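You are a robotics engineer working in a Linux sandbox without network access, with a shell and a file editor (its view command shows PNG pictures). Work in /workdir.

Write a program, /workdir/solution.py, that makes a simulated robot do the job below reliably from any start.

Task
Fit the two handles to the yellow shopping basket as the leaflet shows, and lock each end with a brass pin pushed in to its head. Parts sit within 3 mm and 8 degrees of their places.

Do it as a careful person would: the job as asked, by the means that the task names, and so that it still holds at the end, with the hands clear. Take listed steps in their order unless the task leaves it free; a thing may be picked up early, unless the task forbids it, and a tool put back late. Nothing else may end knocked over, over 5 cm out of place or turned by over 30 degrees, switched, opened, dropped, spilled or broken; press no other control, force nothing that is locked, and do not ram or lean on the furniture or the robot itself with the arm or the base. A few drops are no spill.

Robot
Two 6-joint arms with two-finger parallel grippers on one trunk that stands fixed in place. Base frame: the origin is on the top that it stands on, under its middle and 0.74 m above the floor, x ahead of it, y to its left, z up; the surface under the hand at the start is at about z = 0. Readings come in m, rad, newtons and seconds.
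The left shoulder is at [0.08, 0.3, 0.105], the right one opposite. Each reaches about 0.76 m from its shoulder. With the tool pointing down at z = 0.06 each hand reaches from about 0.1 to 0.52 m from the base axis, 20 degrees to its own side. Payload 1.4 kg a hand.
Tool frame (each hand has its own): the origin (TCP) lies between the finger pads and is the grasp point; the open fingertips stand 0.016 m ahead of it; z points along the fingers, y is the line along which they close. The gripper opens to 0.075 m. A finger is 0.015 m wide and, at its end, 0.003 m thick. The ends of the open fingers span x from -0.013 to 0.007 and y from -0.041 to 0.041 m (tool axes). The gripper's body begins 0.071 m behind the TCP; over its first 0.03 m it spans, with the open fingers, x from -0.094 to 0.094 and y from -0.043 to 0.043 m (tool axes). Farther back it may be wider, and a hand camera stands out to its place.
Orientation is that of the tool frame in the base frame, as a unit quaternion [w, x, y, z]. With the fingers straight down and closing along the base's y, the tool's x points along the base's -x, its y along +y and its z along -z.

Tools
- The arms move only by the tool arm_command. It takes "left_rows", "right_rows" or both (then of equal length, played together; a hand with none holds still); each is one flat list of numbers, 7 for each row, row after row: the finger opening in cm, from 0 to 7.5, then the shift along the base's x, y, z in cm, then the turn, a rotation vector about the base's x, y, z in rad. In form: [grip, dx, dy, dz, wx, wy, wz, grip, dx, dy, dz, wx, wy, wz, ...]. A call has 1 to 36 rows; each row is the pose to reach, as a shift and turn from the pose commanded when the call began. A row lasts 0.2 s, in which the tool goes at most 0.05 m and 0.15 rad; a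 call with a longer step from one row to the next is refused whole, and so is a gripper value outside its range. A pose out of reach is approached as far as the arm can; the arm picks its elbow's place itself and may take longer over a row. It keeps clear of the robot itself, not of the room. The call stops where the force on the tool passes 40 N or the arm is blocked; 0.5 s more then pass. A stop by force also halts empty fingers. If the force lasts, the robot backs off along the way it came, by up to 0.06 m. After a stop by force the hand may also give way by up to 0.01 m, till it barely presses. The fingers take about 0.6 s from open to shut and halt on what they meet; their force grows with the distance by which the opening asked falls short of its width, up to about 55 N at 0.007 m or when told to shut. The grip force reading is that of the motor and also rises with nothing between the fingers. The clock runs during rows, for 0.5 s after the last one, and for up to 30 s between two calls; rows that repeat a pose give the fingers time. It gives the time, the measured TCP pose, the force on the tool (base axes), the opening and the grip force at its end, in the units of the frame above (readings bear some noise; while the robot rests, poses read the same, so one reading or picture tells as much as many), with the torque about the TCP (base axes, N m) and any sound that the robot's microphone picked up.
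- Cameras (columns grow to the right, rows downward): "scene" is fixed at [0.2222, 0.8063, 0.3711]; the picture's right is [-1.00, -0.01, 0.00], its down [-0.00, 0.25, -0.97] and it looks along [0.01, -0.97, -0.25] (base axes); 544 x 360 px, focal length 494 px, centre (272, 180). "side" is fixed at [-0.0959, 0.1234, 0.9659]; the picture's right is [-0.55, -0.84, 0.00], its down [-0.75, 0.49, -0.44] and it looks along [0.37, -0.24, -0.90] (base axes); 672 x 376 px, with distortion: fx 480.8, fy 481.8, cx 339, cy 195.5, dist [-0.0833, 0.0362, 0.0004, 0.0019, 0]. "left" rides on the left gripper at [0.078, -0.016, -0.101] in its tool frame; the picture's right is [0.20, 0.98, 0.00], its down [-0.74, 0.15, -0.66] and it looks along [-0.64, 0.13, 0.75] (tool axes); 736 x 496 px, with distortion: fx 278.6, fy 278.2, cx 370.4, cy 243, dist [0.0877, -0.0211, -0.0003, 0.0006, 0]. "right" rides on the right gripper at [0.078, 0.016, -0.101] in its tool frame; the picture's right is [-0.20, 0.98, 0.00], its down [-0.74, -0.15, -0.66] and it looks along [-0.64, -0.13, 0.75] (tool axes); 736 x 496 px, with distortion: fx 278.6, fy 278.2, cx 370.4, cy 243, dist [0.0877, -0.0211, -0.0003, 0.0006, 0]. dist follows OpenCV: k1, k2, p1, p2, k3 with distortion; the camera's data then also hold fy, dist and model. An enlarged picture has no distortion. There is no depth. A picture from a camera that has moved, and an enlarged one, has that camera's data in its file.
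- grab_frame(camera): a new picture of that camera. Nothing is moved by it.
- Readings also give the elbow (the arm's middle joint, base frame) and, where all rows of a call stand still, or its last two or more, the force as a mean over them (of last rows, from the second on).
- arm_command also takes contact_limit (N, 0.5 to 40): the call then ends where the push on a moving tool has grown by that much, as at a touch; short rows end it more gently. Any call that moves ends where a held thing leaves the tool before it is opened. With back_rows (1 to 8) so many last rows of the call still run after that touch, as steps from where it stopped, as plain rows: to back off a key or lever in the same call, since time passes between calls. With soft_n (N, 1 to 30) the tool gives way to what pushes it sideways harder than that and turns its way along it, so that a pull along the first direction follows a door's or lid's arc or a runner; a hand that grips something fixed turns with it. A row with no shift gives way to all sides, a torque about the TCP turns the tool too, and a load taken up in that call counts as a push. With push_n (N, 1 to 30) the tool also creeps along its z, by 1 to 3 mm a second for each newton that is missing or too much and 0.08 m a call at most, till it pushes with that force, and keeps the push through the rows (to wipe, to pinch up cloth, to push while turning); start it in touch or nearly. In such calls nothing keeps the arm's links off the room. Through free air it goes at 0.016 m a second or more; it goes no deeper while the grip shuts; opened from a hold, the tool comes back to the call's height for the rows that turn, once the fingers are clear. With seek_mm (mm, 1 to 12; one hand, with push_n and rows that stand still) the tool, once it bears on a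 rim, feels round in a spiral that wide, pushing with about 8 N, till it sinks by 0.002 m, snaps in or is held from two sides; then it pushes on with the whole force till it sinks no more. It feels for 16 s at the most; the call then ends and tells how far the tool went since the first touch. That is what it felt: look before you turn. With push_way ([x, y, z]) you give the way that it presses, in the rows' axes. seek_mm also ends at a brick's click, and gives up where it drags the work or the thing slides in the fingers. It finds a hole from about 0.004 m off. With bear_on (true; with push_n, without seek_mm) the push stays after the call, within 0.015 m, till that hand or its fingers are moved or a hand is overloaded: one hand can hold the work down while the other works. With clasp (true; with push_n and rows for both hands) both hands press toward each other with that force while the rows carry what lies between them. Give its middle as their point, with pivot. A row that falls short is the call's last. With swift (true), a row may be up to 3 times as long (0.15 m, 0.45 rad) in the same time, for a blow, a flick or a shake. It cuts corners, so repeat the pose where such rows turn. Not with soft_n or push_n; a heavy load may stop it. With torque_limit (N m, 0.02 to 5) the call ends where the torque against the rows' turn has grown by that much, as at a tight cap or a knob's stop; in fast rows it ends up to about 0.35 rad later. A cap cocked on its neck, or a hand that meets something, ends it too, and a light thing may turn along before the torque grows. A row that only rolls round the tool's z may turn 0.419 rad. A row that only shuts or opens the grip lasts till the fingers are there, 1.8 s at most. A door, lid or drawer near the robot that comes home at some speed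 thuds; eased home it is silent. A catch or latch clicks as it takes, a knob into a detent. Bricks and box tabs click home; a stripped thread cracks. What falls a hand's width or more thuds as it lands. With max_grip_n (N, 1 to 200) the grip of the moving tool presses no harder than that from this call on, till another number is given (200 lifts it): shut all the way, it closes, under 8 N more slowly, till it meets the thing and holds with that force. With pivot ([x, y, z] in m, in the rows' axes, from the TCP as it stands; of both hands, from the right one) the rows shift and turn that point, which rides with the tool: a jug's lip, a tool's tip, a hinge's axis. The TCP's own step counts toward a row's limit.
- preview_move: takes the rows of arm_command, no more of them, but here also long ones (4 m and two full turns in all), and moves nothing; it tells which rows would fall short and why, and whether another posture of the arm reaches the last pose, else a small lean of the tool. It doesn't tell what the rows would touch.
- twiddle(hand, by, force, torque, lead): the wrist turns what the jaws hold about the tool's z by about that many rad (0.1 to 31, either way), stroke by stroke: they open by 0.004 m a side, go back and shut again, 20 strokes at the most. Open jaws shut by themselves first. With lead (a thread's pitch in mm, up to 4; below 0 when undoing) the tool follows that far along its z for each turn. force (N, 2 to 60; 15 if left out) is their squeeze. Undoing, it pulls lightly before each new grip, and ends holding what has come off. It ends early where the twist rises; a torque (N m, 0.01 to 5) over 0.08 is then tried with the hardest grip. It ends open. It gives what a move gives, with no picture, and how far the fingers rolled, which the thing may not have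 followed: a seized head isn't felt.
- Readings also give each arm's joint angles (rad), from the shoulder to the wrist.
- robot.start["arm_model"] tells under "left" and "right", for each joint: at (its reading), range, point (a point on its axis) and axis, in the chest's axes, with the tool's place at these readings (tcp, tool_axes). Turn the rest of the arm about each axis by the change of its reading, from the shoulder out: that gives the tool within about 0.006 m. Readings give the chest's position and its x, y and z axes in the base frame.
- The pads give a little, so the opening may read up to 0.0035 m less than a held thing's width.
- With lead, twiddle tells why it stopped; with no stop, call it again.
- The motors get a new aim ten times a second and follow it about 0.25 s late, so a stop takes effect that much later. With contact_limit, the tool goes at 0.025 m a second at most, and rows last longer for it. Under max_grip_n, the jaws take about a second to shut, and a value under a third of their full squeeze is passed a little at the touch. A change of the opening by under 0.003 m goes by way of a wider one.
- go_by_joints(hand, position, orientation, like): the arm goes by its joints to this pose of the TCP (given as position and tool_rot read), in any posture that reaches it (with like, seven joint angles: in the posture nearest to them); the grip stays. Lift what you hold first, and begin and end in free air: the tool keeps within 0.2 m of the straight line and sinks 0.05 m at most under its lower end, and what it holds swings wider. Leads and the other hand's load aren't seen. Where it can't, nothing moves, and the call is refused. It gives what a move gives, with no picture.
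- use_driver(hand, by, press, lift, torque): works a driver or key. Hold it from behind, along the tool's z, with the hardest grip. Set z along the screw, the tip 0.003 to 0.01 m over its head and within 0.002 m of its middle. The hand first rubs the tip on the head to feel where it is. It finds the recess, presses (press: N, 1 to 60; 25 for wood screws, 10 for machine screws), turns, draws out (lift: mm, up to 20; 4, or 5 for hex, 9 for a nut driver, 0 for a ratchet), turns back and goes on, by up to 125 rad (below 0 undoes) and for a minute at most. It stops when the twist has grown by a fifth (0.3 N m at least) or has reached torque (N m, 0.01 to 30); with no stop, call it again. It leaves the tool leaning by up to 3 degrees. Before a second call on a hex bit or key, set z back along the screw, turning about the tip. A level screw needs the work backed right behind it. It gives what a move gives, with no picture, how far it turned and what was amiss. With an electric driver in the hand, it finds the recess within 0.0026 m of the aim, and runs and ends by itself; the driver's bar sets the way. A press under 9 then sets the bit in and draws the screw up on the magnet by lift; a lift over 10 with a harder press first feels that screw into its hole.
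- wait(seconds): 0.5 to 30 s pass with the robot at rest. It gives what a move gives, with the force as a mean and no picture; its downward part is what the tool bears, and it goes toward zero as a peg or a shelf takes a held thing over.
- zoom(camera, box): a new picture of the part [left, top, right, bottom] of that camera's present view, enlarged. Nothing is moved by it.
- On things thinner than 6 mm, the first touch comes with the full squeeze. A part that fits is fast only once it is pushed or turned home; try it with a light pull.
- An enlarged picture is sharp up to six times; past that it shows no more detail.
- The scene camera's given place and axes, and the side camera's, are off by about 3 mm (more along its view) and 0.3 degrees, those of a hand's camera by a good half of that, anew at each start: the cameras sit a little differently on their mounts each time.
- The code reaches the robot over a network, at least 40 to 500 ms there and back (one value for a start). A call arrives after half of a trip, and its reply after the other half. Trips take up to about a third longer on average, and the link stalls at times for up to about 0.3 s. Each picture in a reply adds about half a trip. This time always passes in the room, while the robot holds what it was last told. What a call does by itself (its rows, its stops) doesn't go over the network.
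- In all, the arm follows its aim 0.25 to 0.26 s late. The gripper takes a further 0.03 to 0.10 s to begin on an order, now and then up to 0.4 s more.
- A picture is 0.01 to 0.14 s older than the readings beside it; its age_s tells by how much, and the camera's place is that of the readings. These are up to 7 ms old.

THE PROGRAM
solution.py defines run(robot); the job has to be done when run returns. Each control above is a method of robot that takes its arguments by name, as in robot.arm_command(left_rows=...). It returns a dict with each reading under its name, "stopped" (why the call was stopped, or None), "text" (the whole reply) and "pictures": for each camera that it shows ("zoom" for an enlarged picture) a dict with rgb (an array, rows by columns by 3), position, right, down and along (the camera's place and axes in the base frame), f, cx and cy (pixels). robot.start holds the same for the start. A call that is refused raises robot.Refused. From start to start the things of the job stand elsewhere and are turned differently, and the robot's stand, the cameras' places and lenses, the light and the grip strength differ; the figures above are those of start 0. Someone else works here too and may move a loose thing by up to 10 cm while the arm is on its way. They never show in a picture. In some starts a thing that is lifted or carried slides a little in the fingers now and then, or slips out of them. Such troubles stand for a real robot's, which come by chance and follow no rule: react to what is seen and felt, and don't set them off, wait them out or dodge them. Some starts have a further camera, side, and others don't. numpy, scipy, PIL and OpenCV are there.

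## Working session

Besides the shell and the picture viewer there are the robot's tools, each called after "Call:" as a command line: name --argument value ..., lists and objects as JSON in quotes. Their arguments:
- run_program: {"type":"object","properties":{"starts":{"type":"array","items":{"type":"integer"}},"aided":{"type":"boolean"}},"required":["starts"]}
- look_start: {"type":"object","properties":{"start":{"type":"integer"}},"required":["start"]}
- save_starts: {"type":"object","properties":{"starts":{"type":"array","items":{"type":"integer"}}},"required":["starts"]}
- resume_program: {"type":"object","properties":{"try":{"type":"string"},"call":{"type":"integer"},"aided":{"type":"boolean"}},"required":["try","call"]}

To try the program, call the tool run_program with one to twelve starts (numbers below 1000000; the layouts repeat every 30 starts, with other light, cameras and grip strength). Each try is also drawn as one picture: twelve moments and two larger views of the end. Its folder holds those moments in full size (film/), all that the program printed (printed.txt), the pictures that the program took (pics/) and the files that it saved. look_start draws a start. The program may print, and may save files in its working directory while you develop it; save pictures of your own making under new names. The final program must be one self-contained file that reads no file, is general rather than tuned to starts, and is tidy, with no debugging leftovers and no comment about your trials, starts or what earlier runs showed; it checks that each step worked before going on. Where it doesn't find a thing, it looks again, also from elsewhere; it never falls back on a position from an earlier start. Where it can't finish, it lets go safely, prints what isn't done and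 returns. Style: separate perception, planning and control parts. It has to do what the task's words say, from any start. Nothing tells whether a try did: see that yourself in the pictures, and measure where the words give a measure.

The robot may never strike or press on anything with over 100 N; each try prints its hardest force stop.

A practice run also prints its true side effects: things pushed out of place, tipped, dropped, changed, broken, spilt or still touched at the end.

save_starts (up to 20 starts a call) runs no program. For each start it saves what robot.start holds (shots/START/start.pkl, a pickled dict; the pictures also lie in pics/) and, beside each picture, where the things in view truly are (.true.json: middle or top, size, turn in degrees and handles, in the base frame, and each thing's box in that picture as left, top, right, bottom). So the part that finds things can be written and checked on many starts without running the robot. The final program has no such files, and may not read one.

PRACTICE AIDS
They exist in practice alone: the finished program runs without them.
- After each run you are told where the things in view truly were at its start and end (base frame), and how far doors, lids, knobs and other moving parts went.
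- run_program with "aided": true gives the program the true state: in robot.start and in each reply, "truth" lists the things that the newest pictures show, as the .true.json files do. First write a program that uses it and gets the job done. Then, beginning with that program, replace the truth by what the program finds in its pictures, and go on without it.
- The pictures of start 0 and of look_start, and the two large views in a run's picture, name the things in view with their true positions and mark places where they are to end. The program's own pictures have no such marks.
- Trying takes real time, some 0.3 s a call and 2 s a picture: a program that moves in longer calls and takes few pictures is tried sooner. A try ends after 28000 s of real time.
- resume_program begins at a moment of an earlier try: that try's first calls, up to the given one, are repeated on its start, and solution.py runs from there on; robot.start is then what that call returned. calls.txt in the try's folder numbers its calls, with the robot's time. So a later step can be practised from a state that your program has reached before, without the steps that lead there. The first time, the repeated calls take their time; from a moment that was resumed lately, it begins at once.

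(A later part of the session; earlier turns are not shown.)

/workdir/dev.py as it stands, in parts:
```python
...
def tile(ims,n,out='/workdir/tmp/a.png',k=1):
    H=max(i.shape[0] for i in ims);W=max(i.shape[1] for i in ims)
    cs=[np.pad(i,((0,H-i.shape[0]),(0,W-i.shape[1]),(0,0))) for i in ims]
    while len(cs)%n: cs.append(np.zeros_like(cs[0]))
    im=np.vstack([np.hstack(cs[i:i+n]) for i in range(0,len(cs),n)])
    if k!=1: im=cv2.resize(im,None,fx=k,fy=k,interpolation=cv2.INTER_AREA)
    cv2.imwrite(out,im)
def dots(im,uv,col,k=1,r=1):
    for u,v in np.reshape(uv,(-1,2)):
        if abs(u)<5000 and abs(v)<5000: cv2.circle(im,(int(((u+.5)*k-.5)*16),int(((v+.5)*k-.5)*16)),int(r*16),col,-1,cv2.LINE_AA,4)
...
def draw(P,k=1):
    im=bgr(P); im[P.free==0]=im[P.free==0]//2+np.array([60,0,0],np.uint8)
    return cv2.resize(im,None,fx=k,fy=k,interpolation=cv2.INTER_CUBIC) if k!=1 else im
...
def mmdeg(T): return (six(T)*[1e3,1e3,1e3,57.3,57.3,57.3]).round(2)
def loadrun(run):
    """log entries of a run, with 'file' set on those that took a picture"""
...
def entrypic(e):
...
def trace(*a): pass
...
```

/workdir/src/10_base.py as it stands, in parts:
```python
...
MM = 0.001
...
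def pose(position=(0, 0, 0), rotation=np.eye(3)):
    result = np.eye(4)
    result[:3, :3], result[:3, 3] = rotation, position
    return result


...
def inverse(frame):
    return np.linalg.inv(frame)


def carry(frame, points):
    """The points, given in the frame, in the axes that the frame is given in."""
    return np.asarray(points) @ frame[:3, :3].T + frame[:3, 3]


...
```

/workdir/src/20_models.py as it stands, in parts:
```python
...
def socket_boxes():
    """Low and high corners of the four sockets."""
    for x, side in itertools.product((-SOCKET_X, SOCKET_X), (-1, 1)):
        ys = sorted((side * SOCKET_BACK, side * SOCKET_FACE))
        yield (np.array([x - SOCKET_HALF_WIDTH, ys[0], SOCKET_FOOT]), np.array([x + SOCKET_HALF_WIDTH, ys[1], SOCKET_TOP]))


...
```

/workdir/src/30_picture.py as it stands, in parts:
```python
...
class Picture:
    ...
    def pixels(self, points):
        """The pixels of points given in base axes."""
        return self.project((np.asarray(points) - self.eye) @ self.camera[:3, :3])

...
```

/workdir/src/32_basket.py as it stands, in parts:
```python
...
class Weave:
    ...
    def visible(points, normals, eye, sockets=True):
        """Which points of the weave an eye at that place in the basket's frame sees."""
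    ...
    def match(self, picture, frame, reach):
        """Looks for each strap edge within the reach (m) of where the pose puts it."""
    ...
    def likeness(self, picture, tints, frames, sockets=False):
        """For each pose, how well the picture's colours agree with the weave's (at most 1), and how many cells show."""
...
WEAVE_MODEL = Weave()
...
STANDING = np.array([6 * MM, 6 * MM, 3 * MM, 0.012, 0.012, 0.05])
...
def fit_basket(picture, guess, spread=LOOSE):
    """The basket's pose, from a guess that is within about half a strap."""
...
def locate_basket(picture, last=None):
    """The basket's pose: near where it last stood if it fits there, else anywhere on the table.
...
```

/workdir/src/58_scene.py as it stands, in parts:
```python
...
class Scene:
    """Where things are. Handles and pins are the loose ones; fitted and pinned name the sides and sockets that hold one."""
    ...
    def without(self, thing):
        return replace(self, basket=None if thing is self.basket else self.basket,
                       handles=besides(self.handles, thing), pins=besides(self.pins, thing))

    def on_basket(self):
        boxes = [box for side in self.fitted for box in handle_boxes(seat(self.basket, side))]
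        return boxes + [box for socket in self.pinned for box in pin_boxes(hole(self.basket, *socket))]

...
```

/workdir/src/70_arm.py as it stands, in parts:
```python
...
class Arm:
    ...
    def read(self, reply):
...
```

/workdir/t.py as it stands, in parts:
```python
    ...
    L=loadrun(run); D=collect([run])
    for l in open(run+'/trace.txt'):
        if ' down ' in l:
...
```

View /workdir/tmp/a.png

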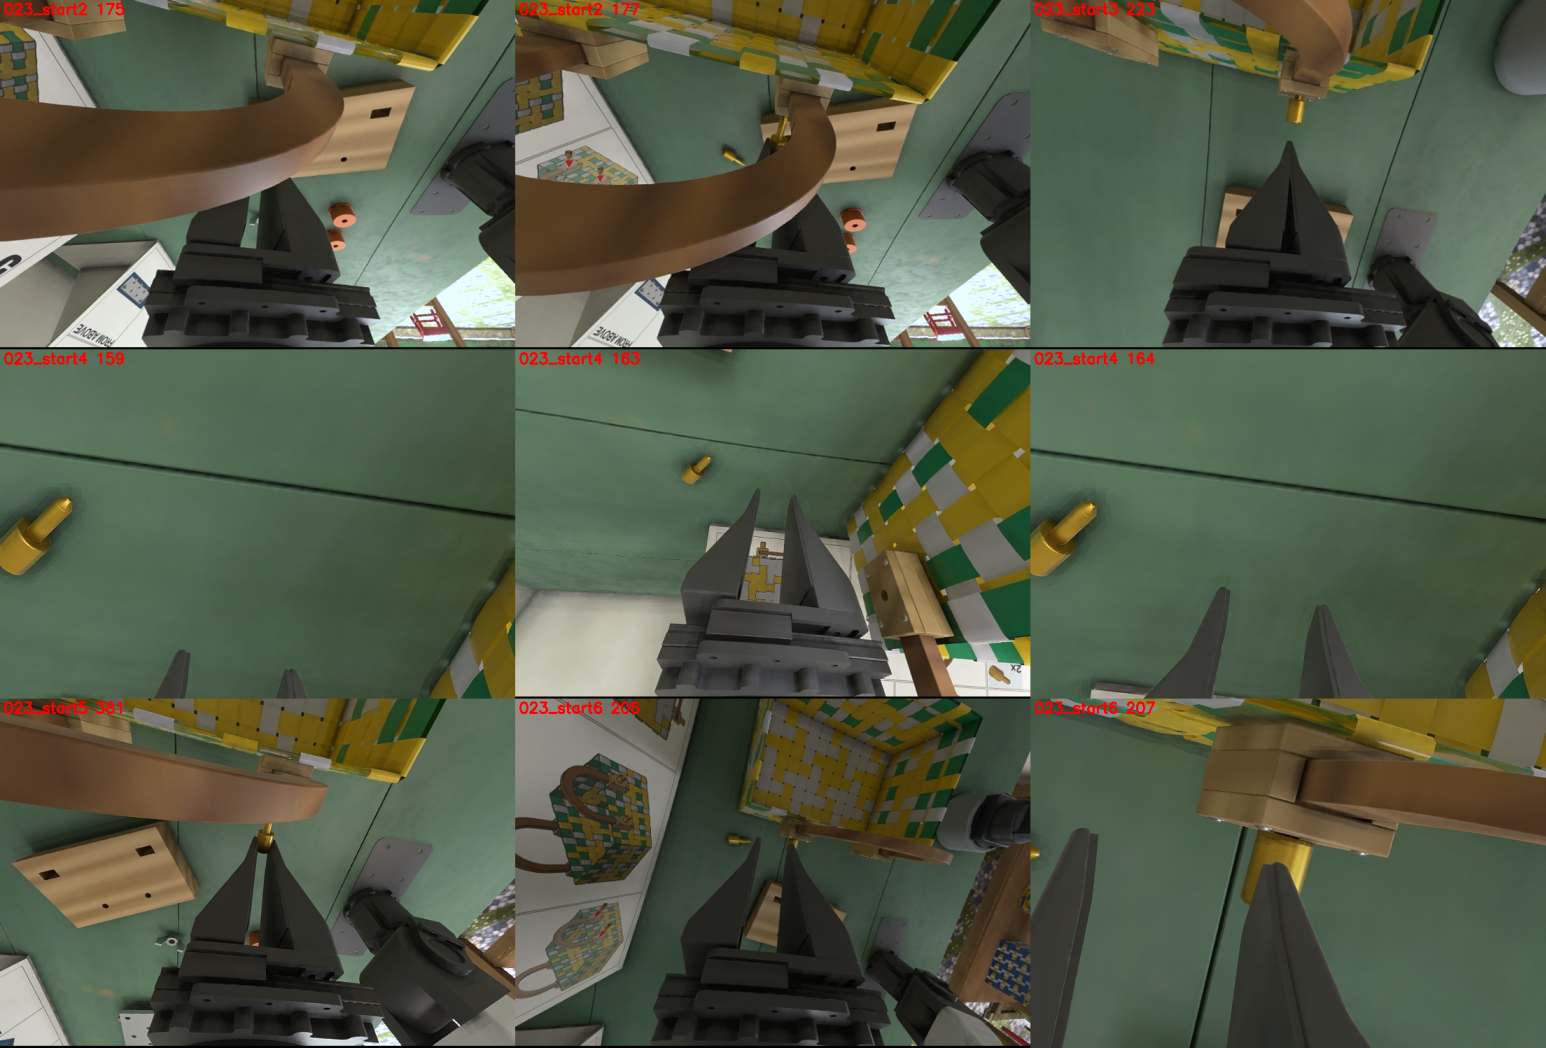

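```bash
cd /workdir && cat src/30_picture.py src/32_basket.py dev.py
```

```text
# =============================================================================
# Perception: pictures
# =============================================================================

class Picture:
    """One picture with its lens and the pose of its camera in base axes."""

    def __init__(self, data, balance=1.0):
        self.rgb = np.asarray(data["rgb"], np.float32) * np.float32(balance)
        self.height, self.width = self.rgb.shape[:2]
        self.focal = np.array([data["f"], data.get("fy", data["f"])], float)
        self.centre = np.array([data["cx"], data["cy"]], float) - 0.5
        self.dist = np.array(data.get("dist", np.zeros(5)), float)
        axes = np.column_stack([data["right"], data["down"], data["along"]])
        self.camera = pose(data["position"], Rotation.from_matrix(axes).as_matrix())
        self.free = np.ones((self.height, self.width), np.float32)
        self.hiding = []

    @property
    def eye(self):
        return self.camera[:3, 3]

    def project(self, points):
        """The pixels of points given in the camera's axes."""
        depth = points[..., 2]
        x, y = (points[..., i] / np.maximum(depth, 1e-3) for i in (0, 1))
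        k1, k2, p1, p2, k3 = self.dist
        r2 = x * x + y * y
        gain = 1 + r2 * (k1 + r2 * (k2 + r2 * k3))
        bent = np.stack([x * gain + 2 * p1 * x * y + p2 * (r2 + 2 * x * x),
                         y * gain + p1 * (r2 + 2 * y * y) + 2 * p2 * x * y], -1)
        bent[(r2 > 3.0) | (depth < 0.01)] = -50.0
        return bent * self.focal + self.centre

    def pixels(self, points):
        """The pixels of points given in base axes."""
        return self.project((np.asarray(points) - self.eye) @ self.camera[:3, :3])

    def on_level(self, pixels, height):
        """Where the rays of the pixels (N, 2) meet a level plane; far away if they don't."""
        lens = np.array([[self.focal[0], 0, self.centre[0]], [0, self.focal[1], self.centre[1]], [0, 0, 1]])
        flat = cv2.undistortPoints(np.array(pixels, float).reshape(-1, 1, 2), lens, self.dist)[:, 0]
        rays = np.c_[flat, np.ones(len(flat))] @ self.camera[:3, :3].T
        return self.eye + rays * (height - self.eye[2]) / np.minimum(rays[:, 2:], -1e-3)

    def shows(self, pixels):
        """Which pixels lie in the picture and are not covered."""
        return sample(self.free, pixels, cv2.BORDER_CONSTANT) > 0.99

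    def sees(self, points):
        """Which points show in the picture and lie behind none of its boxes."""
        seen = self.shows(self.pixels(points))
        for box in self.hiding:
            seen[seen] = ~box.hides(self.eye, points[seen])
        return seen

    def colours(self, points):
        return sample(self.rgb, self.pixels(points))

    def among(self, boxes):
        """The same picture, in which the boxes hide what lies behind them."""
        rest = copy.copy(self)
        rest.hiding = boxes
        return rest

    def without(self, boxes, margin=0.01):
        """The same picture with the boxes covered."""
        rest = copy.copy(self)
        rest.cover([box.corners() for box in boxes], margin)
        return rest

    def cover(self, pieces, margin):
        """Marks the pixels of convex pieces (corners in base axes) as covered, with a margin in radians."""
        covered = np.zeros(self.free.shape, np.uint8)
        blend = np.linspace(0, 1, 7)[:, None, None, None]
        for piece in pieces:
            points = carry(inverse(self.camera), (blend * piece[:, None] + (1 - blend) * piece).reshape(-1, 3))
            points = points[(length(points[:, :2]) < 1.7 * points[:, 2]) & (points[:, 2] > 0.01)]
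            if len(points) > 2:
                cv2.fillConvexPoly(covered, cv2.convexHull(np.round(self.project(points)).astype(np.int32)), 1)
        self.free = self.free * (cv2.distanceTransform(1 - covered, cv2.DIST_L2, 3) > margin * self.focal[0])


def sample(image, pixels, border=cv2.BORDER_REPLICATE):
    """The image's values at pixels of any array shape."""
    flat = np.asarray(pixels, np.float32).reshape(-1, 2)
    grid = np.zeros((len(flat) // 1024 + 1, 1024, 2), np.float32)
    grid.reshape(-1, 2)[:len(flat)] = flat
    values = cv2.remap(image, grid, None, cv2.INTER_LINEAR, borderMode=border)
    return values.reshape(-1, *image.shape[2:])[:len(flat)].reshape(*np.shape(pixels)[:-1], *image.shape[2:])


def white_balance(rgb):
    """Gains that make the gripper's body, at the foot of a hand's picture, neutral grey."""
    height, width = rgb.shape[:2]
    grey = np.asarray(rgb[int(0.82 * height):int(0.94 * height), int(0.42 * width):int(0.55 * width)], float).mean((0, 1))
    return np.clip(grey[1] / grey, 0.8, 1.25)


def tint(rgb):
    """Redness and blueness; shade hardly changes them."""
    logs = np.log(np.asarray(rgb, np.float32) + 14)
    return logs[..., [0, 2]] - logs[..., 1:2]


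def ramp(values, none, full):
    return np.clip((values - none) / (full - none), 0, 1)


def handle_colour(rgb):
    red, blue = np.moveaxis(tint(rgb), -1, 0)
    return ramp(red + 0.12 * blue, 0.15, 0.23) * ramp(red, 0.56, 0.48) * ramp(blue + red, -0.42, -0.3)


def brass_colour(rgb):
    red, blue = np.moveaxis(tint(rgb), -1, 0)
    return ramp(blue + 1.2 * np.abs(red - 0.02), -0.2, -0.36) * ramp(red, -0.12, -0.04)


def deep_brass_colour(rgb):
    red, blue = np.moveaxis(tint(rgb), -1, 0)
    return ramp(blue, -0.48, -0.56) * ramp(np.abs(red - 0.15), 0.22, 0.17)


def wood_colour(rgb):
    red, blue = np.moveaxis(tint(rgb), -1, 0)
    return ramp(red, 0.02, 0.1) * ramp(red, 0.48, 0.4) * ramp(np.abs(blue + 0.36), 0.22, 0.15)


def table_colour(rgb):
    red, blue = np.moveaxis(tint(rgb), -1, 0)
    return ramp(np.hypot(red + 0.21, blue + 0.19), 0.17, 0.11)


# =============================================================================
# Perception: fitting a model's edges to pictures
# =============================================================================

@dataclass
class Matches:
    """Model points, each with the line in the picture on which it was found."""
    picture: Picture
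    points: np.ndarray
    pixels: np.ndarray
    normals: np.ndarray
    tolerance: float = 1.0
    tried: int = 0

    def misses(self, frame):
        """Distances from the lines, in units of the tolerance."""
        return np.sum((self.picture.pixels(carry(frame, self.points)) - self.pixels) * self.normals, -1) / self.tolerance


@dataclass
class Fit:
    """A pose in base axes, how well its six parts are known, and how well the model agreed."""
    frame: np.ndarray
    information: np.ndarray = field(default_factory=lambda: np.zeros((6, 6)))
    likeness: float = 0.0
    edges: int = 0


def edge_normals(picture, frame, points, tangents, outward):
    """Pixels of edge points, the edges' normals in the picture, and pixels per metre across them."""
    pixels, along, across = (picture.pixels(carry(frame, points + 1e-4 * step)) for step in (0, tangents, outward))
    normals = unit(along - pixels)[:, ::-1] * (1, -1)
    scale = np.sum((across - pixels) * normals, -1) / 1e-4
    return pixels, normals * np.sign(scale)[:, None], np.abs(scale)


def profiles(picture, pixels, normals, reach, stride=1.0):
    """Colours along each normal, out to so many strides, smoothed along the edge."""
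    steps = stride * np.arange(-reach, reach + 1)[None, :, None]
    line = pixels[:, None] + steps * normals[:, None]
    sideways = stride * (normals[:, ::-1] * (1, -1))[:, None]
    return sum(sample(picture.rgb, line + shift * sideways) for shift in (-1, 0, 1)) / 3


def sides(values, width):
    """Means of the values just before and just after each place of a profile."""
    total = np.cumsum(np.concatenate([0 * values[:, :1], values], 1), 1)
    count = values.shape[1]
    before = total[:, width:count - width] - total[:, :count - 2 * width]
    after = total[:, 2 * width + 1:] - total[:, width + 1:count - width + 1]
    return before / width, after / width


def halfway(colours, index, span=2):
    """Where between samples the colour has gone half the way from one side to the other."""
    window = np.take_along_axis(colours, (index[:, None] + np.arange(-span, span + 1))[..., None], 1)
    change = window[:, -1] - window[:, 0]
    share = np.einsum("nkc,nc->nk", window - window[:, :1], change) / np.maximum(np.sum(change ** 2, -1), 1)[:, None]
    return index + span - (np.clip(share, 0, 1).sum(1) - 0.5)


def solve_pose(frame, matches, guess, spread):
    """The pose that puts the model points on their lines; it leans on the guess by the six spreads."""
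    prior = np.diag(1 / np.square(spread)) if np.ndim(spread) == 1 else np.linalg.inv(spread)
    for _ in range(4):
        misses = np.concatenate([m.misses(frame) for m in matches])
        slopes = np.column_stack([np.concatenate([m.misses(frame @ nudge(1e-5 * step)) for m in matches]) - misses
                                  for step in np.eye(6)]) / 1e-5
        weights = 1 / (1 + misses ** 2) ** 2
        information = slopes.T @ (slopes * weights[:, None]) + prior
        frame = frame @ nudge(-np.linalg.solve(information, slopes.T @ (weights * misses) + prior @ six(inverse(guess) @ frame)))
    return frame, information


def match_outline(model, picture, frame, reach):
    """Looks, within the reach (m) of each point of the model's outline, for where its colour ends."""
    points, tangents, outward = model.outline(carry(inverse(frame), picture.eye))
    pixels, normals, _ = edge_normals(picture, frame, points, tangents, outward)
    use = picture.sees(carry(frame, points))
    points, pixels, normals = points[use], pixels[use], normals[use]
    if not use.any():
        return Matches(picture, points, pixels, normals)
    scale = picture.focal[0] / np.median(length(carry(frame, points) - picture.eye))
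    stride = max(1.0, reach * scale / 12, 0.2 * MM * scale)
    far = int(np.ceil(max(reach * scale / stride, 2)))
    colours = profiles(picture, pixels, normals, far + 3, stride)
    inside, outside = sides(model.colour(colours), 3)
    before, after = sides(np.log(colours[:, 1:-1] + 14), 2)
    sharp = np.minimum(length(after - before), 0.6)
    score = (inside - 0.8 * outside) * (0.2 + sharp) * (1 - 0.3 * (np.arange(-far, far + 1) / far) ** 2)
    places = pixels + normals * stride * (halfway(colours, score.argmax(1) + 3) - far - 3)[:, None]
    found = (score.max(1) > 0.12) & picture.shows(places)
    return Matches(picture, points[found], places[found], normals[found],
                   max(0.6, 0.25 * MM * scale, 0.4 * reach * scale), int(use.sum()))


def fit_outline(model, pictures, guess, spread, reaches, start=None):
    """Fits a model of one colour to pictures, with ever shorter reach."""
    frame = guess if start is None else start
    for reach in reaches:
        found = [match_outline(model, picture, frame, reach) for picture in pictures]
        if sum(len(m.points) for m in found) < 8:
            return Fit(guess)
        frame, information = solve_pose(frame, found, guess, spread)
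    edges = sum(int(np.sum(np.abs(m.misses(frame)) < 1.5)) for m in found)
    return Fit(frame, information, edges / sum(m.tried for m in found), edges)

# =============================================================================
# Perception: the basket
# =============================================================================

class Weave:
    """The basket's straps as a model: coloured cells and the edges between them."""

    def __init__(self):
        self.cells, self.normals, runs, self.colours, under = map(np.array, zip(*weave_cells()))
        edges = []
        for cell, normal, run, top, below in zip(self.cells, self.normals, runs, self.colours, under):
            for side, shift in itertools.product((-1, 1), (-3.5 * MM, 3.5 * MM)):
                outward = side * np.cross(normal, run)
                beyond = cell + PITCH * outward
                on_basket = (np.abs(beyond[:2]) < BASKET_HALF + 3 * MM).all() and 0 < beyond[2] < BASKET_HEIGHT - 3 * MM
                if top != below and on_basket and (cell[2] < 4 * PITCH or outward[2] <= 0):
                    edges.append((cell + STRAP / 2 * outward + shift * run, normal, run, outward, top, below))
        self.points, self.edge_normals, self.tangents, self.outward, inner, outer = map(np.array, zip(*edges))
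        self.steps = tint(COLOURS)[outer] - tint(COLOURS)[inner]

    @staticmethod
    def visible(points, normals, eye, sockets=True):
        """Which points of the weave an eye at that place in the basket's frame sees."""
        sight = eye - points
        facing = np.sum(sight * normals, -1) > 0.2 * length(sight)
        inner = np.sum(points[:, :2] * normals[:, :2], -1) <= 0
        at_rim = points[:, :2] + sight[..., :2] * ((BASKET_HEIGHT - points[:, 2]) / np.maximum(sight[..., 2], 1e-6))[..., None]
        seen = facing & (~inner | (np.abs(at_rim) < BASKET_HALF).all(-1))
        for low, high in socket_boxes() if sockets else ():
            ends = (np.array([low - MM, high + MM])[:, None] - points) / np.where(sight == 0, 1e-9, sight)
            enter, leave = ends.min(0).max(-1), ends.max(0).min(-1)
            seen &= (enter > leave) | (leave < 0)
        return seen

    def match(self, picture, frame, reach):
        """Looks for each strap edge within the reach (m) of where the pose puts it."""
        eye = carry(inverse(frame), picture.eye)
        pixels, normals, scale = edge_normals(picture, frame, self.points, self.tangents, self.outward)
        use = self.visible(self.points, self.edge_normals, eye) & picture.shows(pixels) & (scale * STRAP > 4)
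        pixels, normals, scale, steps = pixels[use], normals[use], scale[use], self.steps[use]
        if not use.any():
            return Matches(picture, self.points[use], pixels, normals)
        limits = np.clip(reach * scale, 1.5, 40)
        far = int(np.ceil(limits.max()))
        colours = profiles(picture, pixels, normals, far + 2)
        before, after = sides(tint(colours), 2)
        change = after - before
        strength = np.einsum("nkc,nc->nk", change, steps) / np.sum(steps ** 2, -1)[:, None]
        offsets = np.abs(np.arange(-far, far + 1)) / limits[:, None]
        fits = (strength * length(steps)[:, None] > 0.9 * length(change)) & (offsets <= 1)
        score = np.where(fits, strength * (1 - 0.3 * offsets ** 2), 0)
        places = pixels + normals * (halfway(colours, score.argmax(1) + 2) - far - 2)[:, None]
        found = (score.max(1) > 0.3) & picture.shows(places)
        return Matches(picture, self.points[use][found], places[found], normals[found],
                       max(0.7, 0.4 * reach * picture.focal[0] / length(eye)), int(use.sum()))

    def likeness(self, picture, tints, frames, sockets=False):
        """For each pose, how well the picture's colours agree with the weave's (at most 1), and how many cells show."""
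        frames = inverse(picture.camera) @ frames
        rotations, origins = frames[:, :3, :3], frames[:, None, :3, 3]
        eyes = -origins @ rotations
        pixels = picture.project(self.cells @ rotations.transpose(0, 2, 1) + origins)
        seen = self.visible(self.cells, self.normals, eyes[0] if sockets else eyes, sockets) & picture.shows(pixels)
        weights = seen[..., None] / np.maximum(seen.sum(-1), 1)[:, None, None]
        observed, expected = sample(tints, pixels), tint(COLOURS)[self.colours][None]
        observed, expected = (values - np.sum(values * weights, 1, keepdims=True) for values in (observed, expected))
        both, first, second = (np.sum(weights * a * b, (1, 2))
                               for a, b in ((observed, expected), (observed, observed), (expected, expected)))
        return both / np.sqrt(np.maximum(first, 0.25 * second) * second + 1e-9), seen.sum(-1)


WEAVE_MODEL = Weave()
LOOSE = np.array([0.03, 0.03, 0.03, 0.15, 0.15, 0.15])
STANDING = np.array([6 * MM, 6 * MM, 3 * MM, 0.012, 0.012, 0.05])
NEAR_SHIFTS = 8 * MM * np.array(sorted(itertools.product((0, -1, 1), repeat=2), key=np.linalg.norm))


def is_basket(fit):
    return fit.edges >= 25 and fit.likeness > 0.7 + 3 / fit.edges


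def fit_basket(picture, guess, spread=LOOSE):
    """The basket's pose, from a guess that is within about half a strap."""
    frame = guess
    for reach in MM * np.array([8, 6, 4, 2.5, 1.5]):
        found = WEAVE_MODEL.match(picture, frame, reach)
        if len(found.points) < 12:
            return Fit(guess)
        frame, information = solve_pose(frame, [found], guess, spread)
    likeness, _ = WEAVE_MODEL.likeness(picture, tint(picture.rgb), frame[None], sockets=True)
    return Fit(frame, information, float(likeness[0]), int(np.sum(np.abs(found.misses(frame)) < 1.4)))


def search_basket(picture, frames, tries=12):
    """The best fit that can be reached from any of many rough poses."""
    blur = 3.5 * MM * picture.focal[0] / np.median(length(frames[:, :3, 3] - picture.eye))
    tints = cv2.GaussianBlur(tint(picture.rgb), (0, 0), blur)
    scores = []
    for batch in np.array_split(frames, len(frames) // 400 + 1):
        likeness, cells = WEAVE_MODEL.likeness(picture, tints, batch)
        scores.append(likeness * np.sqrt(cells))
    scores = np.concatenate(scores)
    corners = np.array([(0.1, 0, 0.05), (-0.1, 0, 0.05)]) @ frames[:, :3, :3].transpose(0, 2, 1) + frames[:, None, :3, 3]
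    best = Fit(frames[0])
    for _ in range(tries):
        index = scores.argmax()
        fit = fit_basket(picture, frames[index])
        if fit.likeness ** 2 * fit.edges > best.likeness ** 2 * best.edges:
            best = fit
        if is_basket(best) and best.likeness > 0.88:
            break
        scores[length(corners - corners[index]).max(1) < 12 * MM] = -np.inf
    return best


def basket_candidates(picture):
    """Poses of a basket that stands on the table wherever the picture shows much yellow."""
    tints = tint(picture.rgb)
    yellow = ((tints[..., 1] < -1.0) & (np.abs(tints[..., 0] - 0.2) < 0.35)) * picture.free
    grid = np.array([(x, y, 0.04) for x in np.arange(0.05, 0.5, 0.007) for y in np.arange(-0.35, 0.35, 0.007)])
    ring = np.array(list(itertools.product(np.linspace(-0.07, 0.07, 9), np.linspace(-0.07, 0.07, 9), [0])))
    density = sample(cv2.blur(yellow, (7, 7)), picture.pixels(grid[:, None] + ring), cv2.BORDER_CONSTANT).mean(1)
    places = grid[np.argsort(-density)[:330]]
    spins = np.array([upright(0, 0, yaw) for yaw in np.radians(np.arange(0, 360, 5))])
    return (np.array([pose((x, y, 0)) for x, y, _ in places])[:, None] @ spins).reshape(-1, 4, 4)


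def poses_about(picture, frame):
    """The pose as it would seem if the camera were turned by some degrees."""
    tilts = np.radians(np.arange(-6, 6.1, 1))
    return np.array([picture.camera @ nudge([0, 0, 0, a, b, 0]) @ inverse(picture.camera) @ frame for a in tilts for b in tilts])


def locate_basket(picture, last=None):
    """The basket's pose: near where it last stood if it fits there, else anywhere on the table.

    Where only a strip of it is in view, it is looked for near that place alone.
    """
    fits, cells = [Fit(np.eye(4))], np.inf
    if last is not None:
        cells = WEAVE_MODEL.likeness(picture, picture.rgb[..., :2], last[None])[1][0]
        for x, y in NEAR_SHIFTS if cells >= 8 else ():
            fits.append(fit_basket(picture, last @ pose((x, y, 0)), STANDING))
            if is_basket(fits[-1]) and fits[-1].likeness > 0.88:
                return fits[-1]
        if cells >= 60:
            fits.append(search_basket(picture, poses_about(picture, last), tries=4))
    if cells >= 60 and max(fit.likeness * is_basket(fit) for fit in fits) < 0.85:
        fits.append(search_basket(picture, basket_candidates(picture)))
    return max(fits, key=lambda fit: fit.likeness * is_basket(fit))
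import glob,json,pickle,os,sys
for f in sorted(glob.glob('/workdir/src/*.py')): exec(compile(open(f).read(),f,'exec'))
np.set_printoptions(precision=4,suppress=True,linewidth=160)
def loadpic(run,n):
    f=glob.glob(f'{run}/pics/{n:03d}_*.json')[0]; P=json.load(open(f))
    P['rgb']=cv2.imread(f[:-5]+'.png')[:,:,::-1].copy(); return Picture(P)
def bgr(p): return np.clip(p.rgb[:,:,::-1],0,255).astype(np.uint8).copy()
def tile(ims,n,out='/workdir/tmp/a.png',k=1):
    H=max(i.shape[0] for i in ims);W=max(i.shape[1] for i in ims)
    cs=[np.pad(i,((0,H-i.shape[0]),(0,W-i.shape[1]),(0,0))) for i in ims]
    while len(cs)%n: cs.append(np.zeros_like(cs[0]))
    im=np.vstack([np.hstack(cs[i:i+n]) for i in range(0,len(cs),n)])
    if k!=1: im=cv2.resize(im,None,fx=k,fy=k,interpolation=cv2.INTER_AREA)
    cv2.imwrite(out,im)
def dots(im,uv,col,k=1,r=1):
    for u,v in np.reshape(uv,(-1,2)):
        if abs(u)<5000 and abs(v)<5000: cv2.circle(im,(int(((u+.5)*k-.5)*16),int(((v+.5)*k-.5)*16)),int(r*16),col,-1,cv2.LINE_AA,4)
def toolpose(d,h):
    q=d[h+'_tool_rot']; return pose(d[h+'_position'],Rotation.from_quat([*q[1:],q[0]]).as_matrix())
def draw(P,k=1):
    im=bgr(P); im[P.free==0]=im[P.free==0]//2+np.array([60,0,0],np.uint8)
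    return cv2.resize(im,None,fx=k,fy=k,interpolation=cv2.INTER_CUBIC) if k!=1 else im
def draw_basket(P,T,k=1,im=None):
    im=draw(P,k) if im is None else im
    m=WEAVE_MODEL.match(P,T,1.5*MM); dots(im,P.pixels(carry(T,m.points)),(0,0,255),k,1)
    for lo,hi in socket_boxes(): dots(im,P.pixels(carry(T,np.array(list(itertools.product(*zip(lo,hi)))))),(255,0,255),k,1.2)
    return im
def draw_outline(model,P,T,k=1,im=None,reach=MM):
    im=draw(P,k) if im is None else im
    pts,_,_=model.outline(carry(inverse(T),P.eye)); dots(im,P.pixels(carry(T,pts)),(255,0,0),k,1.3)
    m=match_outline(model,P,T,reach); dots(im,m.pixels,(0,0,255),k,1.1)
    return im
def mmdeg(T): return (six(T)*[1e3,1e3,1e3,57.3,57.3,57.3]).round(2)
def loadrun(run):
    """log entries of a run, with 'file' set on those that took a picture"""
    run=glob.glob(f'/workdir/runs/{run:03d}_*')[0] if isinstance(run,int) else run
    L=pickle.load(open(run+'/dump.pkl','rb'))
    F=[f for f in sorted(glob.glob(run+'/pics/*.json'),key=lambda f:int(os.path.basename(f).split('_')[0])) if not os.path.basename(f).startswith('000') and 'true' not in f]
    E=[e for e in L if e['name'] in('grab_frame','zoom')]
    F=F[len(F)-len(E):]
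    for e,f in zip(E,F): e['file']=f
    return L
def entrypic(e):
    f=e['file']; P=json.load(open(f)); P['rgb']=cv2.imread(f[:-5]+'.png')[:,:,::-1].copy(); h=e['kw']['camera']
    first=sorted(glob.glob(os.path.dirname(f)+f'/*_{h}.png'))[0]
    P=Picture(P,white_balance(cv2.imread(first)[:,:,::-1])); P.h=h
    if h in SIDES:
        P.tool=toolpose(e['read'],h); P.mount=inverse(P.tool)@P.camera; P.gap=e['read'][h+'_finger_gap']
        if e.get('extra'): P.tool,P.mount=e['extra'][h]; P.camera=P.tool@P.mount
        P.cover([carry(P.tool,p) for p in gripper_pieces(P.gap)],0.02)
    return P
def survey(run):
    """plain pictures of a survey run, with the cameras of the final calibration"""
    L=loadrun(run); D=pickle.load(open(run+'/sweep.pkl','rb')); cal=Calibration(); cal.state=D['cal'].copy()
    for side in(1,-1): cal.state[cal._of(side)][cal.PASSING]=0
    out=[];zooms=[]
    for e in L:
        if e['name'] not in('grab_frame','zoom'): continue
        P=entrypic(e); h=e['kw']['camera']; side=SIDES[h]; raw=Picture(dict(json.load(open(e['file'])),rgb=P.rgb))
        rd=toolpose(e['read'],h); ang=joints_for(side,rd); P.camera=cal.true_tool(side,ang)@inverse(rd)@raw.camera@cal.seat(side)
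        o=[k for k in SIDES if k!=h][0]; oj=joints_for(-side,cal.true_tool(-side,joints_for(-side,toolpose(e['read'],o))))
        P.cover([b.corners() for b in arm_boxes(-side,oj,OPEN)+arm_boxes(side,joints_for(side,cal.true_tool(side,ang)),OPEN)[:2]],.02)
        P.note=e['note']; (out if e['name']=='grab_frame' else zooms).append(P)
    truth=[]
    for e in L:
        for x in e['truth'] or []:
            if not any(y['name']==x['name'] and length(np.array(y['centre'])-x['centre'])<.004 for y in truth): truth.append(x)
    return out,zooms,D['basket'],truth

def trace(*a): pass
def truths(*a): pass
```

```bash
cd /workdir && cat src/58_scene.py | sed -n 1,84p; cat > strip.py <<'E'
from dev import *
import re
ims=[]
for run in sorted(glob.glob('runs/023_start*')):
    L=loadrun(run); tr=open(run+'/trace.txt').read()
    for n in re.findall(r'^(\d+) \S+ no basket',tr,re.M):
        e=L[int(n)-1]; P=entrypic(e); B=e['extra']['basket']
        if B is None: continue
        sc=Scene(B,fitted=[-1,1]); Q=P.without(sc.on_basket())
        cells=WEAVE_MODEL.likeness(Q,Q.rgb[...,:2],B[None])[1][0]
        m=WEAVE_MODEL.match(Q,B,8*MM); f=locate_basket(Q,B)
        print(run,n,'cells',cells,'tried',m.tried,'found',len(m.points),'%.2f'%f.likeness,f.edges, 'eye',(carry(inverse(B),P.eye)*1e3).round())
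        im=draw(Q); dots(im,P.pixels(carry(B,m.points)),(0,0,255),1,2); cv2.putText(im,run[-1]+':'+n,(5,300),0,1,(0,0,255),2); ims.append(im[:320])
tile(ims[:12],3,k=.7)
E
python strip.py
```

```text
# =============================================================================
# Planning: the scene
# =============================================================================

def seat(basket, side):
    """Where a handle stands in the sockets on one side of the basket."""
    return basket @ pose((0, side * SLOT_Y, SEATED_Z))


def hole(basket, side, end):
    """The frame of a pin that is home in a socket."""
    return basket @ upright(end * SOCKET_X, side * (SOCKET_FACE + HEAD_HALF), -side * np.pi / 2, HOLE_Z)


LEG_ENDS = np.array([-SOCKET_X * EX, SOCKET_X * EX])
SOCKETS = list(itertools.product((-1, 1), (-1, 1)))
# Before the first look: the most room that the things on the table may take.
UNSEEN = [box_between(np.eye(4), (0.07, -0.5, 0), (0.6, 0.5, 0.125)), wall_box(-0.47),
          box_between(pose((0.39, 0, 0), turn(LEAFLET_LEAN * EY)), (0, -0.8, 0), (0.2, 0.8, LEAFLET_SLOPE))]


def besides(things, one):
    return [thing for thing in things if thing is not one]


@dataclass
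class Scene:
    """Where things are. Handles and pins are the loose ones; fitted and pinned name the sides and sockets that hold one."""
    basket: np.ndarray = None
    handles: list = field(default_factory=list)
    pins: list = field(default_factory=list)
    holders: list = field(default_factory=list)
    others: list = field(default_factory=lambda: copy.deepcopy(UNSEEN))
    fitted: list = field(default_factory=list)
    pinned: list = field(default_factory=list)
    pictures: list = field(default_factory=list)

    def drift(self, motion):
        """Follows a change in what is known of the arms, which shifts all that they have seen."""
        for frame in (*self.handles, *self.pins, *self.holders, *(box.frame for box in self.others),
                      *(picture.camera for picture in self.pictures)):
            frame[:] = motion @ frame

    def without(self, thing):
        return replace(self, basket=None if thing is self.basket else self.basket,
                       handles=besides(self.handles, thing), pins=besides(self.pins, thing))

    def on_basket(self):
        boxes = [box for side in self.fitted for box in handle_boxes(seat(self.basket, side))]
        return boxes + [box for socket in self.pinned for box in pin_boxes(hole(self.basket, *socket))]

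    def on_basket_except(self, points):
        """What is on the basket, but for the one handle or pin that those points belong to."""
        groups = [handle_boxes(seat(self.basket, side)) for side in self.fitted]
        groups += [pin_boxes(hole(self.basket, *socket)) for socket in self.pinned]
        return [box for group in groups for box in group if np.min([part.distance(points) for part in group], 0).mean() > 4 * MM]

    def basket_parts(self):
        return [] if self.basket is None else basket_boxes(self.basket) + self.on_basket()

    def obstacles(self):
        boxes = [*self.others, *map(holder_box, self.holders), *self.basket_parts()]
        boxes += [box for handle in self.handles for box in handle_boxes(handle)]
        return boxes + [box for pin in self.pins for box in pin_boxes(pin)]

    def distance(self, points):
        """How far the points are from the nearest thing."""
        return np.min([box.distance(points) for box in [*self.obstacles(), *ROBOT_BOXES, basket_hull(self.basket)]], 0)


def take_stock(scene):
    """Fills in the holders, the handles and everything else from the scene's pictures."""
    scene.holders = find_holders(scene.pictures)
    handles = [find_handle(scene.pictures, holder) for holder in scene.holders]
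    scene.handles = [handle for handle in handles if handle is not None]
    standing = [*map(holder_box, scene.holders), *(box for handle in scene.handles for box in handle_boxes(handle))]
    ground = Ground(scene.pictures, standing)
    leaflet, wall = ground.leaflet(), wall_box(ground.right_end())
    known = [basket_hull(scene.basket), *standing, *ROBOT_BOXES, wall, *(box for pin in scene.pins for box in pin_boxes(pin)),
             box_between(leaflet, (0, -LEAFLET_HALF - 0.02, 0), (0.3, LEAFLET_HALF + 0.02, 0.02))]
    scene.others = [wall, *leaflet_boxes(leaflet), *ground.clutter(known)]
    scene.pictures = []
runs/023_start0 19 cells 1 tried 3 found 0 0.00 0 eye [127. 346. 426.]
runs/023_start0 26 cells 0 tried 0 found 0 0.00 0 eye [181. 295. 363.]
runs/023_start0 36 cells 0 tried 0 found 0 0.00 0 eye [ 90. 531. 377.]
runs/023_start0 44 cells 2 tried 0 found 0 0.00 0 eye [ -3. -86. 376.]
runs/023_start0 49 cells 0 tried 0 found 0 0.00 0 eye [ 11. -73. 396.]
runs/023_start0 188 cells 9 tried 11 found 1 0.00 0 eye [-53. -68. 203.]
runs/023_start1 18 cells 1 tried 2 found 0 0.00 0 eye [-148.  119.  396.]
runs/023_start1 27 cells 0 tried 0 found 0 0.00 0 eye [-72. 170. 361.]
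runs/023_start1 34 cells 12 tried 30 found 11 0.00 0 eye [-249.  397.  389.]
runs/023_start1 45 cells 0 tried 0 found 0 0.00 0 eye [-162. -230.  394.]
runs/023_start1 49 cells 0 tried 0 found 0 0.00 0 eye [-167. -244.  376.]
runs/023_start1 53 cells 0 tried 0 found 0 0.00 0 eye [ -96. -269.  307.]
runs/023_start1 237 cells 15 tried 31 found 25 0.00 0 eye [ 64. -86. 218.]
runs/023_start2 27 cells 0 tried 0 found 0 0.00 0 eye [-46. 150. 362.]
runs/023_start2 37 cells 3 tried 8 found 2 0.00 0 eye [-267.  332.  387.]
runs/023_start2 46 cells 0 tried 0 found 0 0.00 0 eye [ -50. -266.  397.]
runs/023_start2 50 cells 0 tried 0 found 0 0.00 0 eye [ -25. -318.  353.]
runs/023_start2 54 cells 0 tried 0 found 0 0.00 0 eye [  -2. -307.  338.]
runs/023_start2 175 cells 9 tried 13 found 4 0.00 0 eye [-33.  64. 200.]
runs/023_start2 177 cells 23 tried 26 found 11 0.00 0 eye [-33.  49. 202.]
runs/023_start2 178 cells 23 tried 26 found 11 0.00 0 eye [-33.  49. 202.]
runs/023_start3 23 cells 0 tried 0 found 0 0.00 0 eye [-67. 173. 372.]
runs/023_start3 26 cells 0 tried 0 found 0 0.00 0 eye [-59. 243. 338.]
runs/023_start3 34 cells 0 tried 0 found 0 0.00 0 eye [ 33. 312. 378.]
runs/023_start3 44 cells 35 tried 82 found 0 0.00 0 eye [  29. -158.  405.]
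runs/023_start3 46 cells 0 tried 0 found 0 0.00 0 eye [ -88. -200.  354.]
runs/023_start3 52 cells 0 tried 0 found 0 0.00 0 eye [  -1. -431.  360.]
runs/023_start3 58 cells 0 tried 0 found 0 0.00 0 eye [  34. -331.  319.]
runs/023_start3 223 cells 29 tried 71 found 22 0.00 0 eye [-36. 103. 217.]
runs/023_start3 224 cells 29 tried 71 found 21 0.00 0 eye [-36. 103. 217.]
runs/023_start4 36 cells 0 tried 0 found 0 0.00 0 eye [-23. 355. 294.]
runs/023_start4 45 cells 0 tried 0 found 0 0.00 0 eye [ -94. -299.  345.]
runs/023_start4 49 cells 0 tried 0 found 0 0.00 0 eye [ -26. -291.  363.]
runs/023_start4 51 cells 8 tried 13 found 4 0.00 0 eye [ -55. -196.  420.]
runs/023_start5 28 cells 0 tried 0 found 0 0.00 0 eye [ -9. 117. 387.]
runs/023_start5 43 cells 0 tried 0 found 0 0.00 0 eye [-97. 376. 372.]
runs/023_start5 48 cells 0 tried 0 found 0 0.00 0 eye [ -66. -234.  395.]
runs/023_start5 50 cells 6 tried 16 found 12 0.00 0 eye [ -49. -268.  389.]
runs/023_start5 54 cells 0 tried 0 found 0 0.00 0 eye [  -2. -276.  307.]
runs/023_start5 110 cells 0 tried 0 found 0 0.00 0 eye [-26. 144. 194.]
runs/023_start5 379 cells 3 tried 3 found 1 0.00 0 eye [-31.  91. 215.]
runs/023_start5 381 cells 34 tried 45 found 30 0.00 0 eye [-31.  75. 213.]
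runs/023_start5 382 cells 34 tried 45 found 30 0.00 0 eye [-31.  75. 213.]
runs/023_start6 23 cells 0 tried 0 found 0 0.00 0 eye [-136.  185.  335.]
runs/023_start6 31 cells 0 tried 2 found 2 0.00 0 eye [-148.  128.  409.]
runs/023_start6 38 cells 0 tried 0 found 0 0.00 0 eye [-112.  419.  373.]
runs/023_start6 46 cells 0 tried 0 found 0 0.00 0 eye [ -80. -189.  396.]
runs/023_start6 52 cells 0 tried 0 found 0 0.00 0 eye [ -41. -240.  333.]
runs/023_start7 21 cells 0 tried 0 found 0 0.00 0 eye [ 193. -230.  335.]
runs/023_start7 29 cells 0 tried 0 found 0 0.00 0 eye [ 190. -464.  371.]
runs/023_start7 39 cells 0 tried 0 found 0 0.00 0 eye [ 130. -259.  326.]
runs/023_start7 45 cells 0 tried 0 found 0 0.00 0 eye [104. 144. 395.]
runs/023_start7 48 cells 0 tried 0 found 0 0.00 0 eye [112. 157. 377.]
runs/023_start7 52 cells 8 tried 8 found 7 0.00 0 eye [ 88. 198. 352.]
runs/023_start7 187 cells 0 tried 0 found 0 0.00 0 eye [-43.  89. 219.]
runs/023_start7 238 cells 0 tried 0 found 0 0.00 0 eye [ 12.  93. 214.]
runs/023_start7 390 cells 14 tried 25 found 13 0.00 0 eye [-90. -88. 212.]
runs/023_start7 421 cells 0 tried 0 found 0 0.00 0 eye [-66.  94. 217.]
```

View /workdir/tmp/a.png

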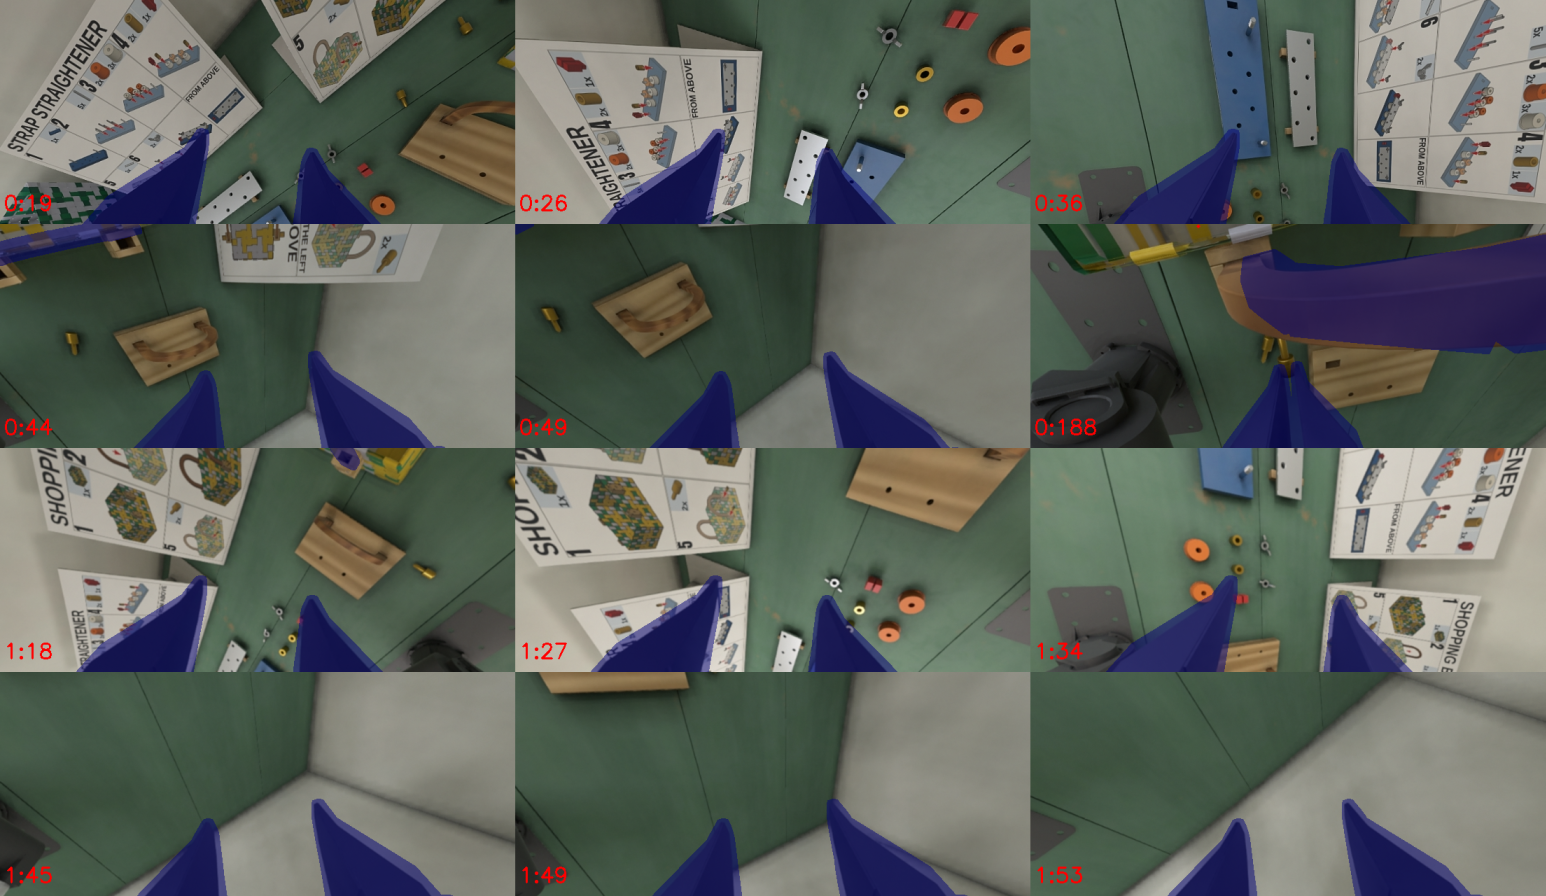

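```bash
cd /workdir && cat > strip.py <<'E'
from dev import *
ims=[]
for s,n in((2,175),(2,177),(3,223),(5,381),(0,190),(7,189)):
    run=f'runs/023_start{s}'; L=loadrun(run)
    e=L[int(n)-1]; P=entrypic(e); B=e['extra']['basket']
    sc=Scene(B,fitted=[-1,1]); Q=P.without(sc.on_basket())
    m=WEAVE_MODEL.match(Q,B,8*MM); f=locate_basket(Q,B)
    best=max((fit_basket(Q,B@pose((x*MM,y*MM,0)),STANDING) for x in range(-12,13,4) for y in range(-12,13,4)),key=lambda f:f.likeness*f.edges)
    print(run,n,'tried',m.tried,'found',len(m.points),'%.2f'%f.likeness,f.edges,'best %.2f'%best.likeness,best.edges,mmdeg(inverse(B)@best.frame))
    im=draw(Q); W=WEAVE_MODEL; v=W.visible(W.points,W.edge_normals,carry(inverse(B),P.eye)); dots(im,P.pixels(carry(B,W.points[v])),(0,0,255),1,1.5)
    for lo,hi in socket_boxes(): dots(im,P.pixels(carry(B,np.array(list(itertools.product(*zip(lo,hi)))))),(255,0,255),1,1.5)
    cv2.putText(im,run[-1]+':%d'%n,(5,230),0,1,(0,0,255),2); ims.append(im[:250])
tile(ims,2,k=1)
E
python strip.py
```

```text
runs/023_start2 175 tried 13 found 4 0.00 0 best 0.00 0 [-12. -12.   0.   0.   0.  -0.]
runs/023_start2 177 tried 26 found 11 0.00 0 best 0.93 19 [-4.52 -0.12 -0.59 -0.04 -0.08  0.06]
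runs/023_start3 223 tried 71 found 22 0.00 0 best 0.89 20 [-1.51 -0.55  1.23 -0.25  0.18 -0.05]
runs/023_start5 381 tried 45 found 30 0.00 0 best 0.69 33 [-2.18 -0.02 -1.11  0.03  0.26  0.21]
runs/023_start0 190 tried 49 found 12 0.92 26 best 0.93 28 [-7.54  2.38 -0.71  0.43  0.17 -0.34]
runs/023_start7 189 tried 85 found 58 0.87 65 best 0.87 66 [ 3.36 -1.55  1.08 -0.03 -0.19  0.24]
```

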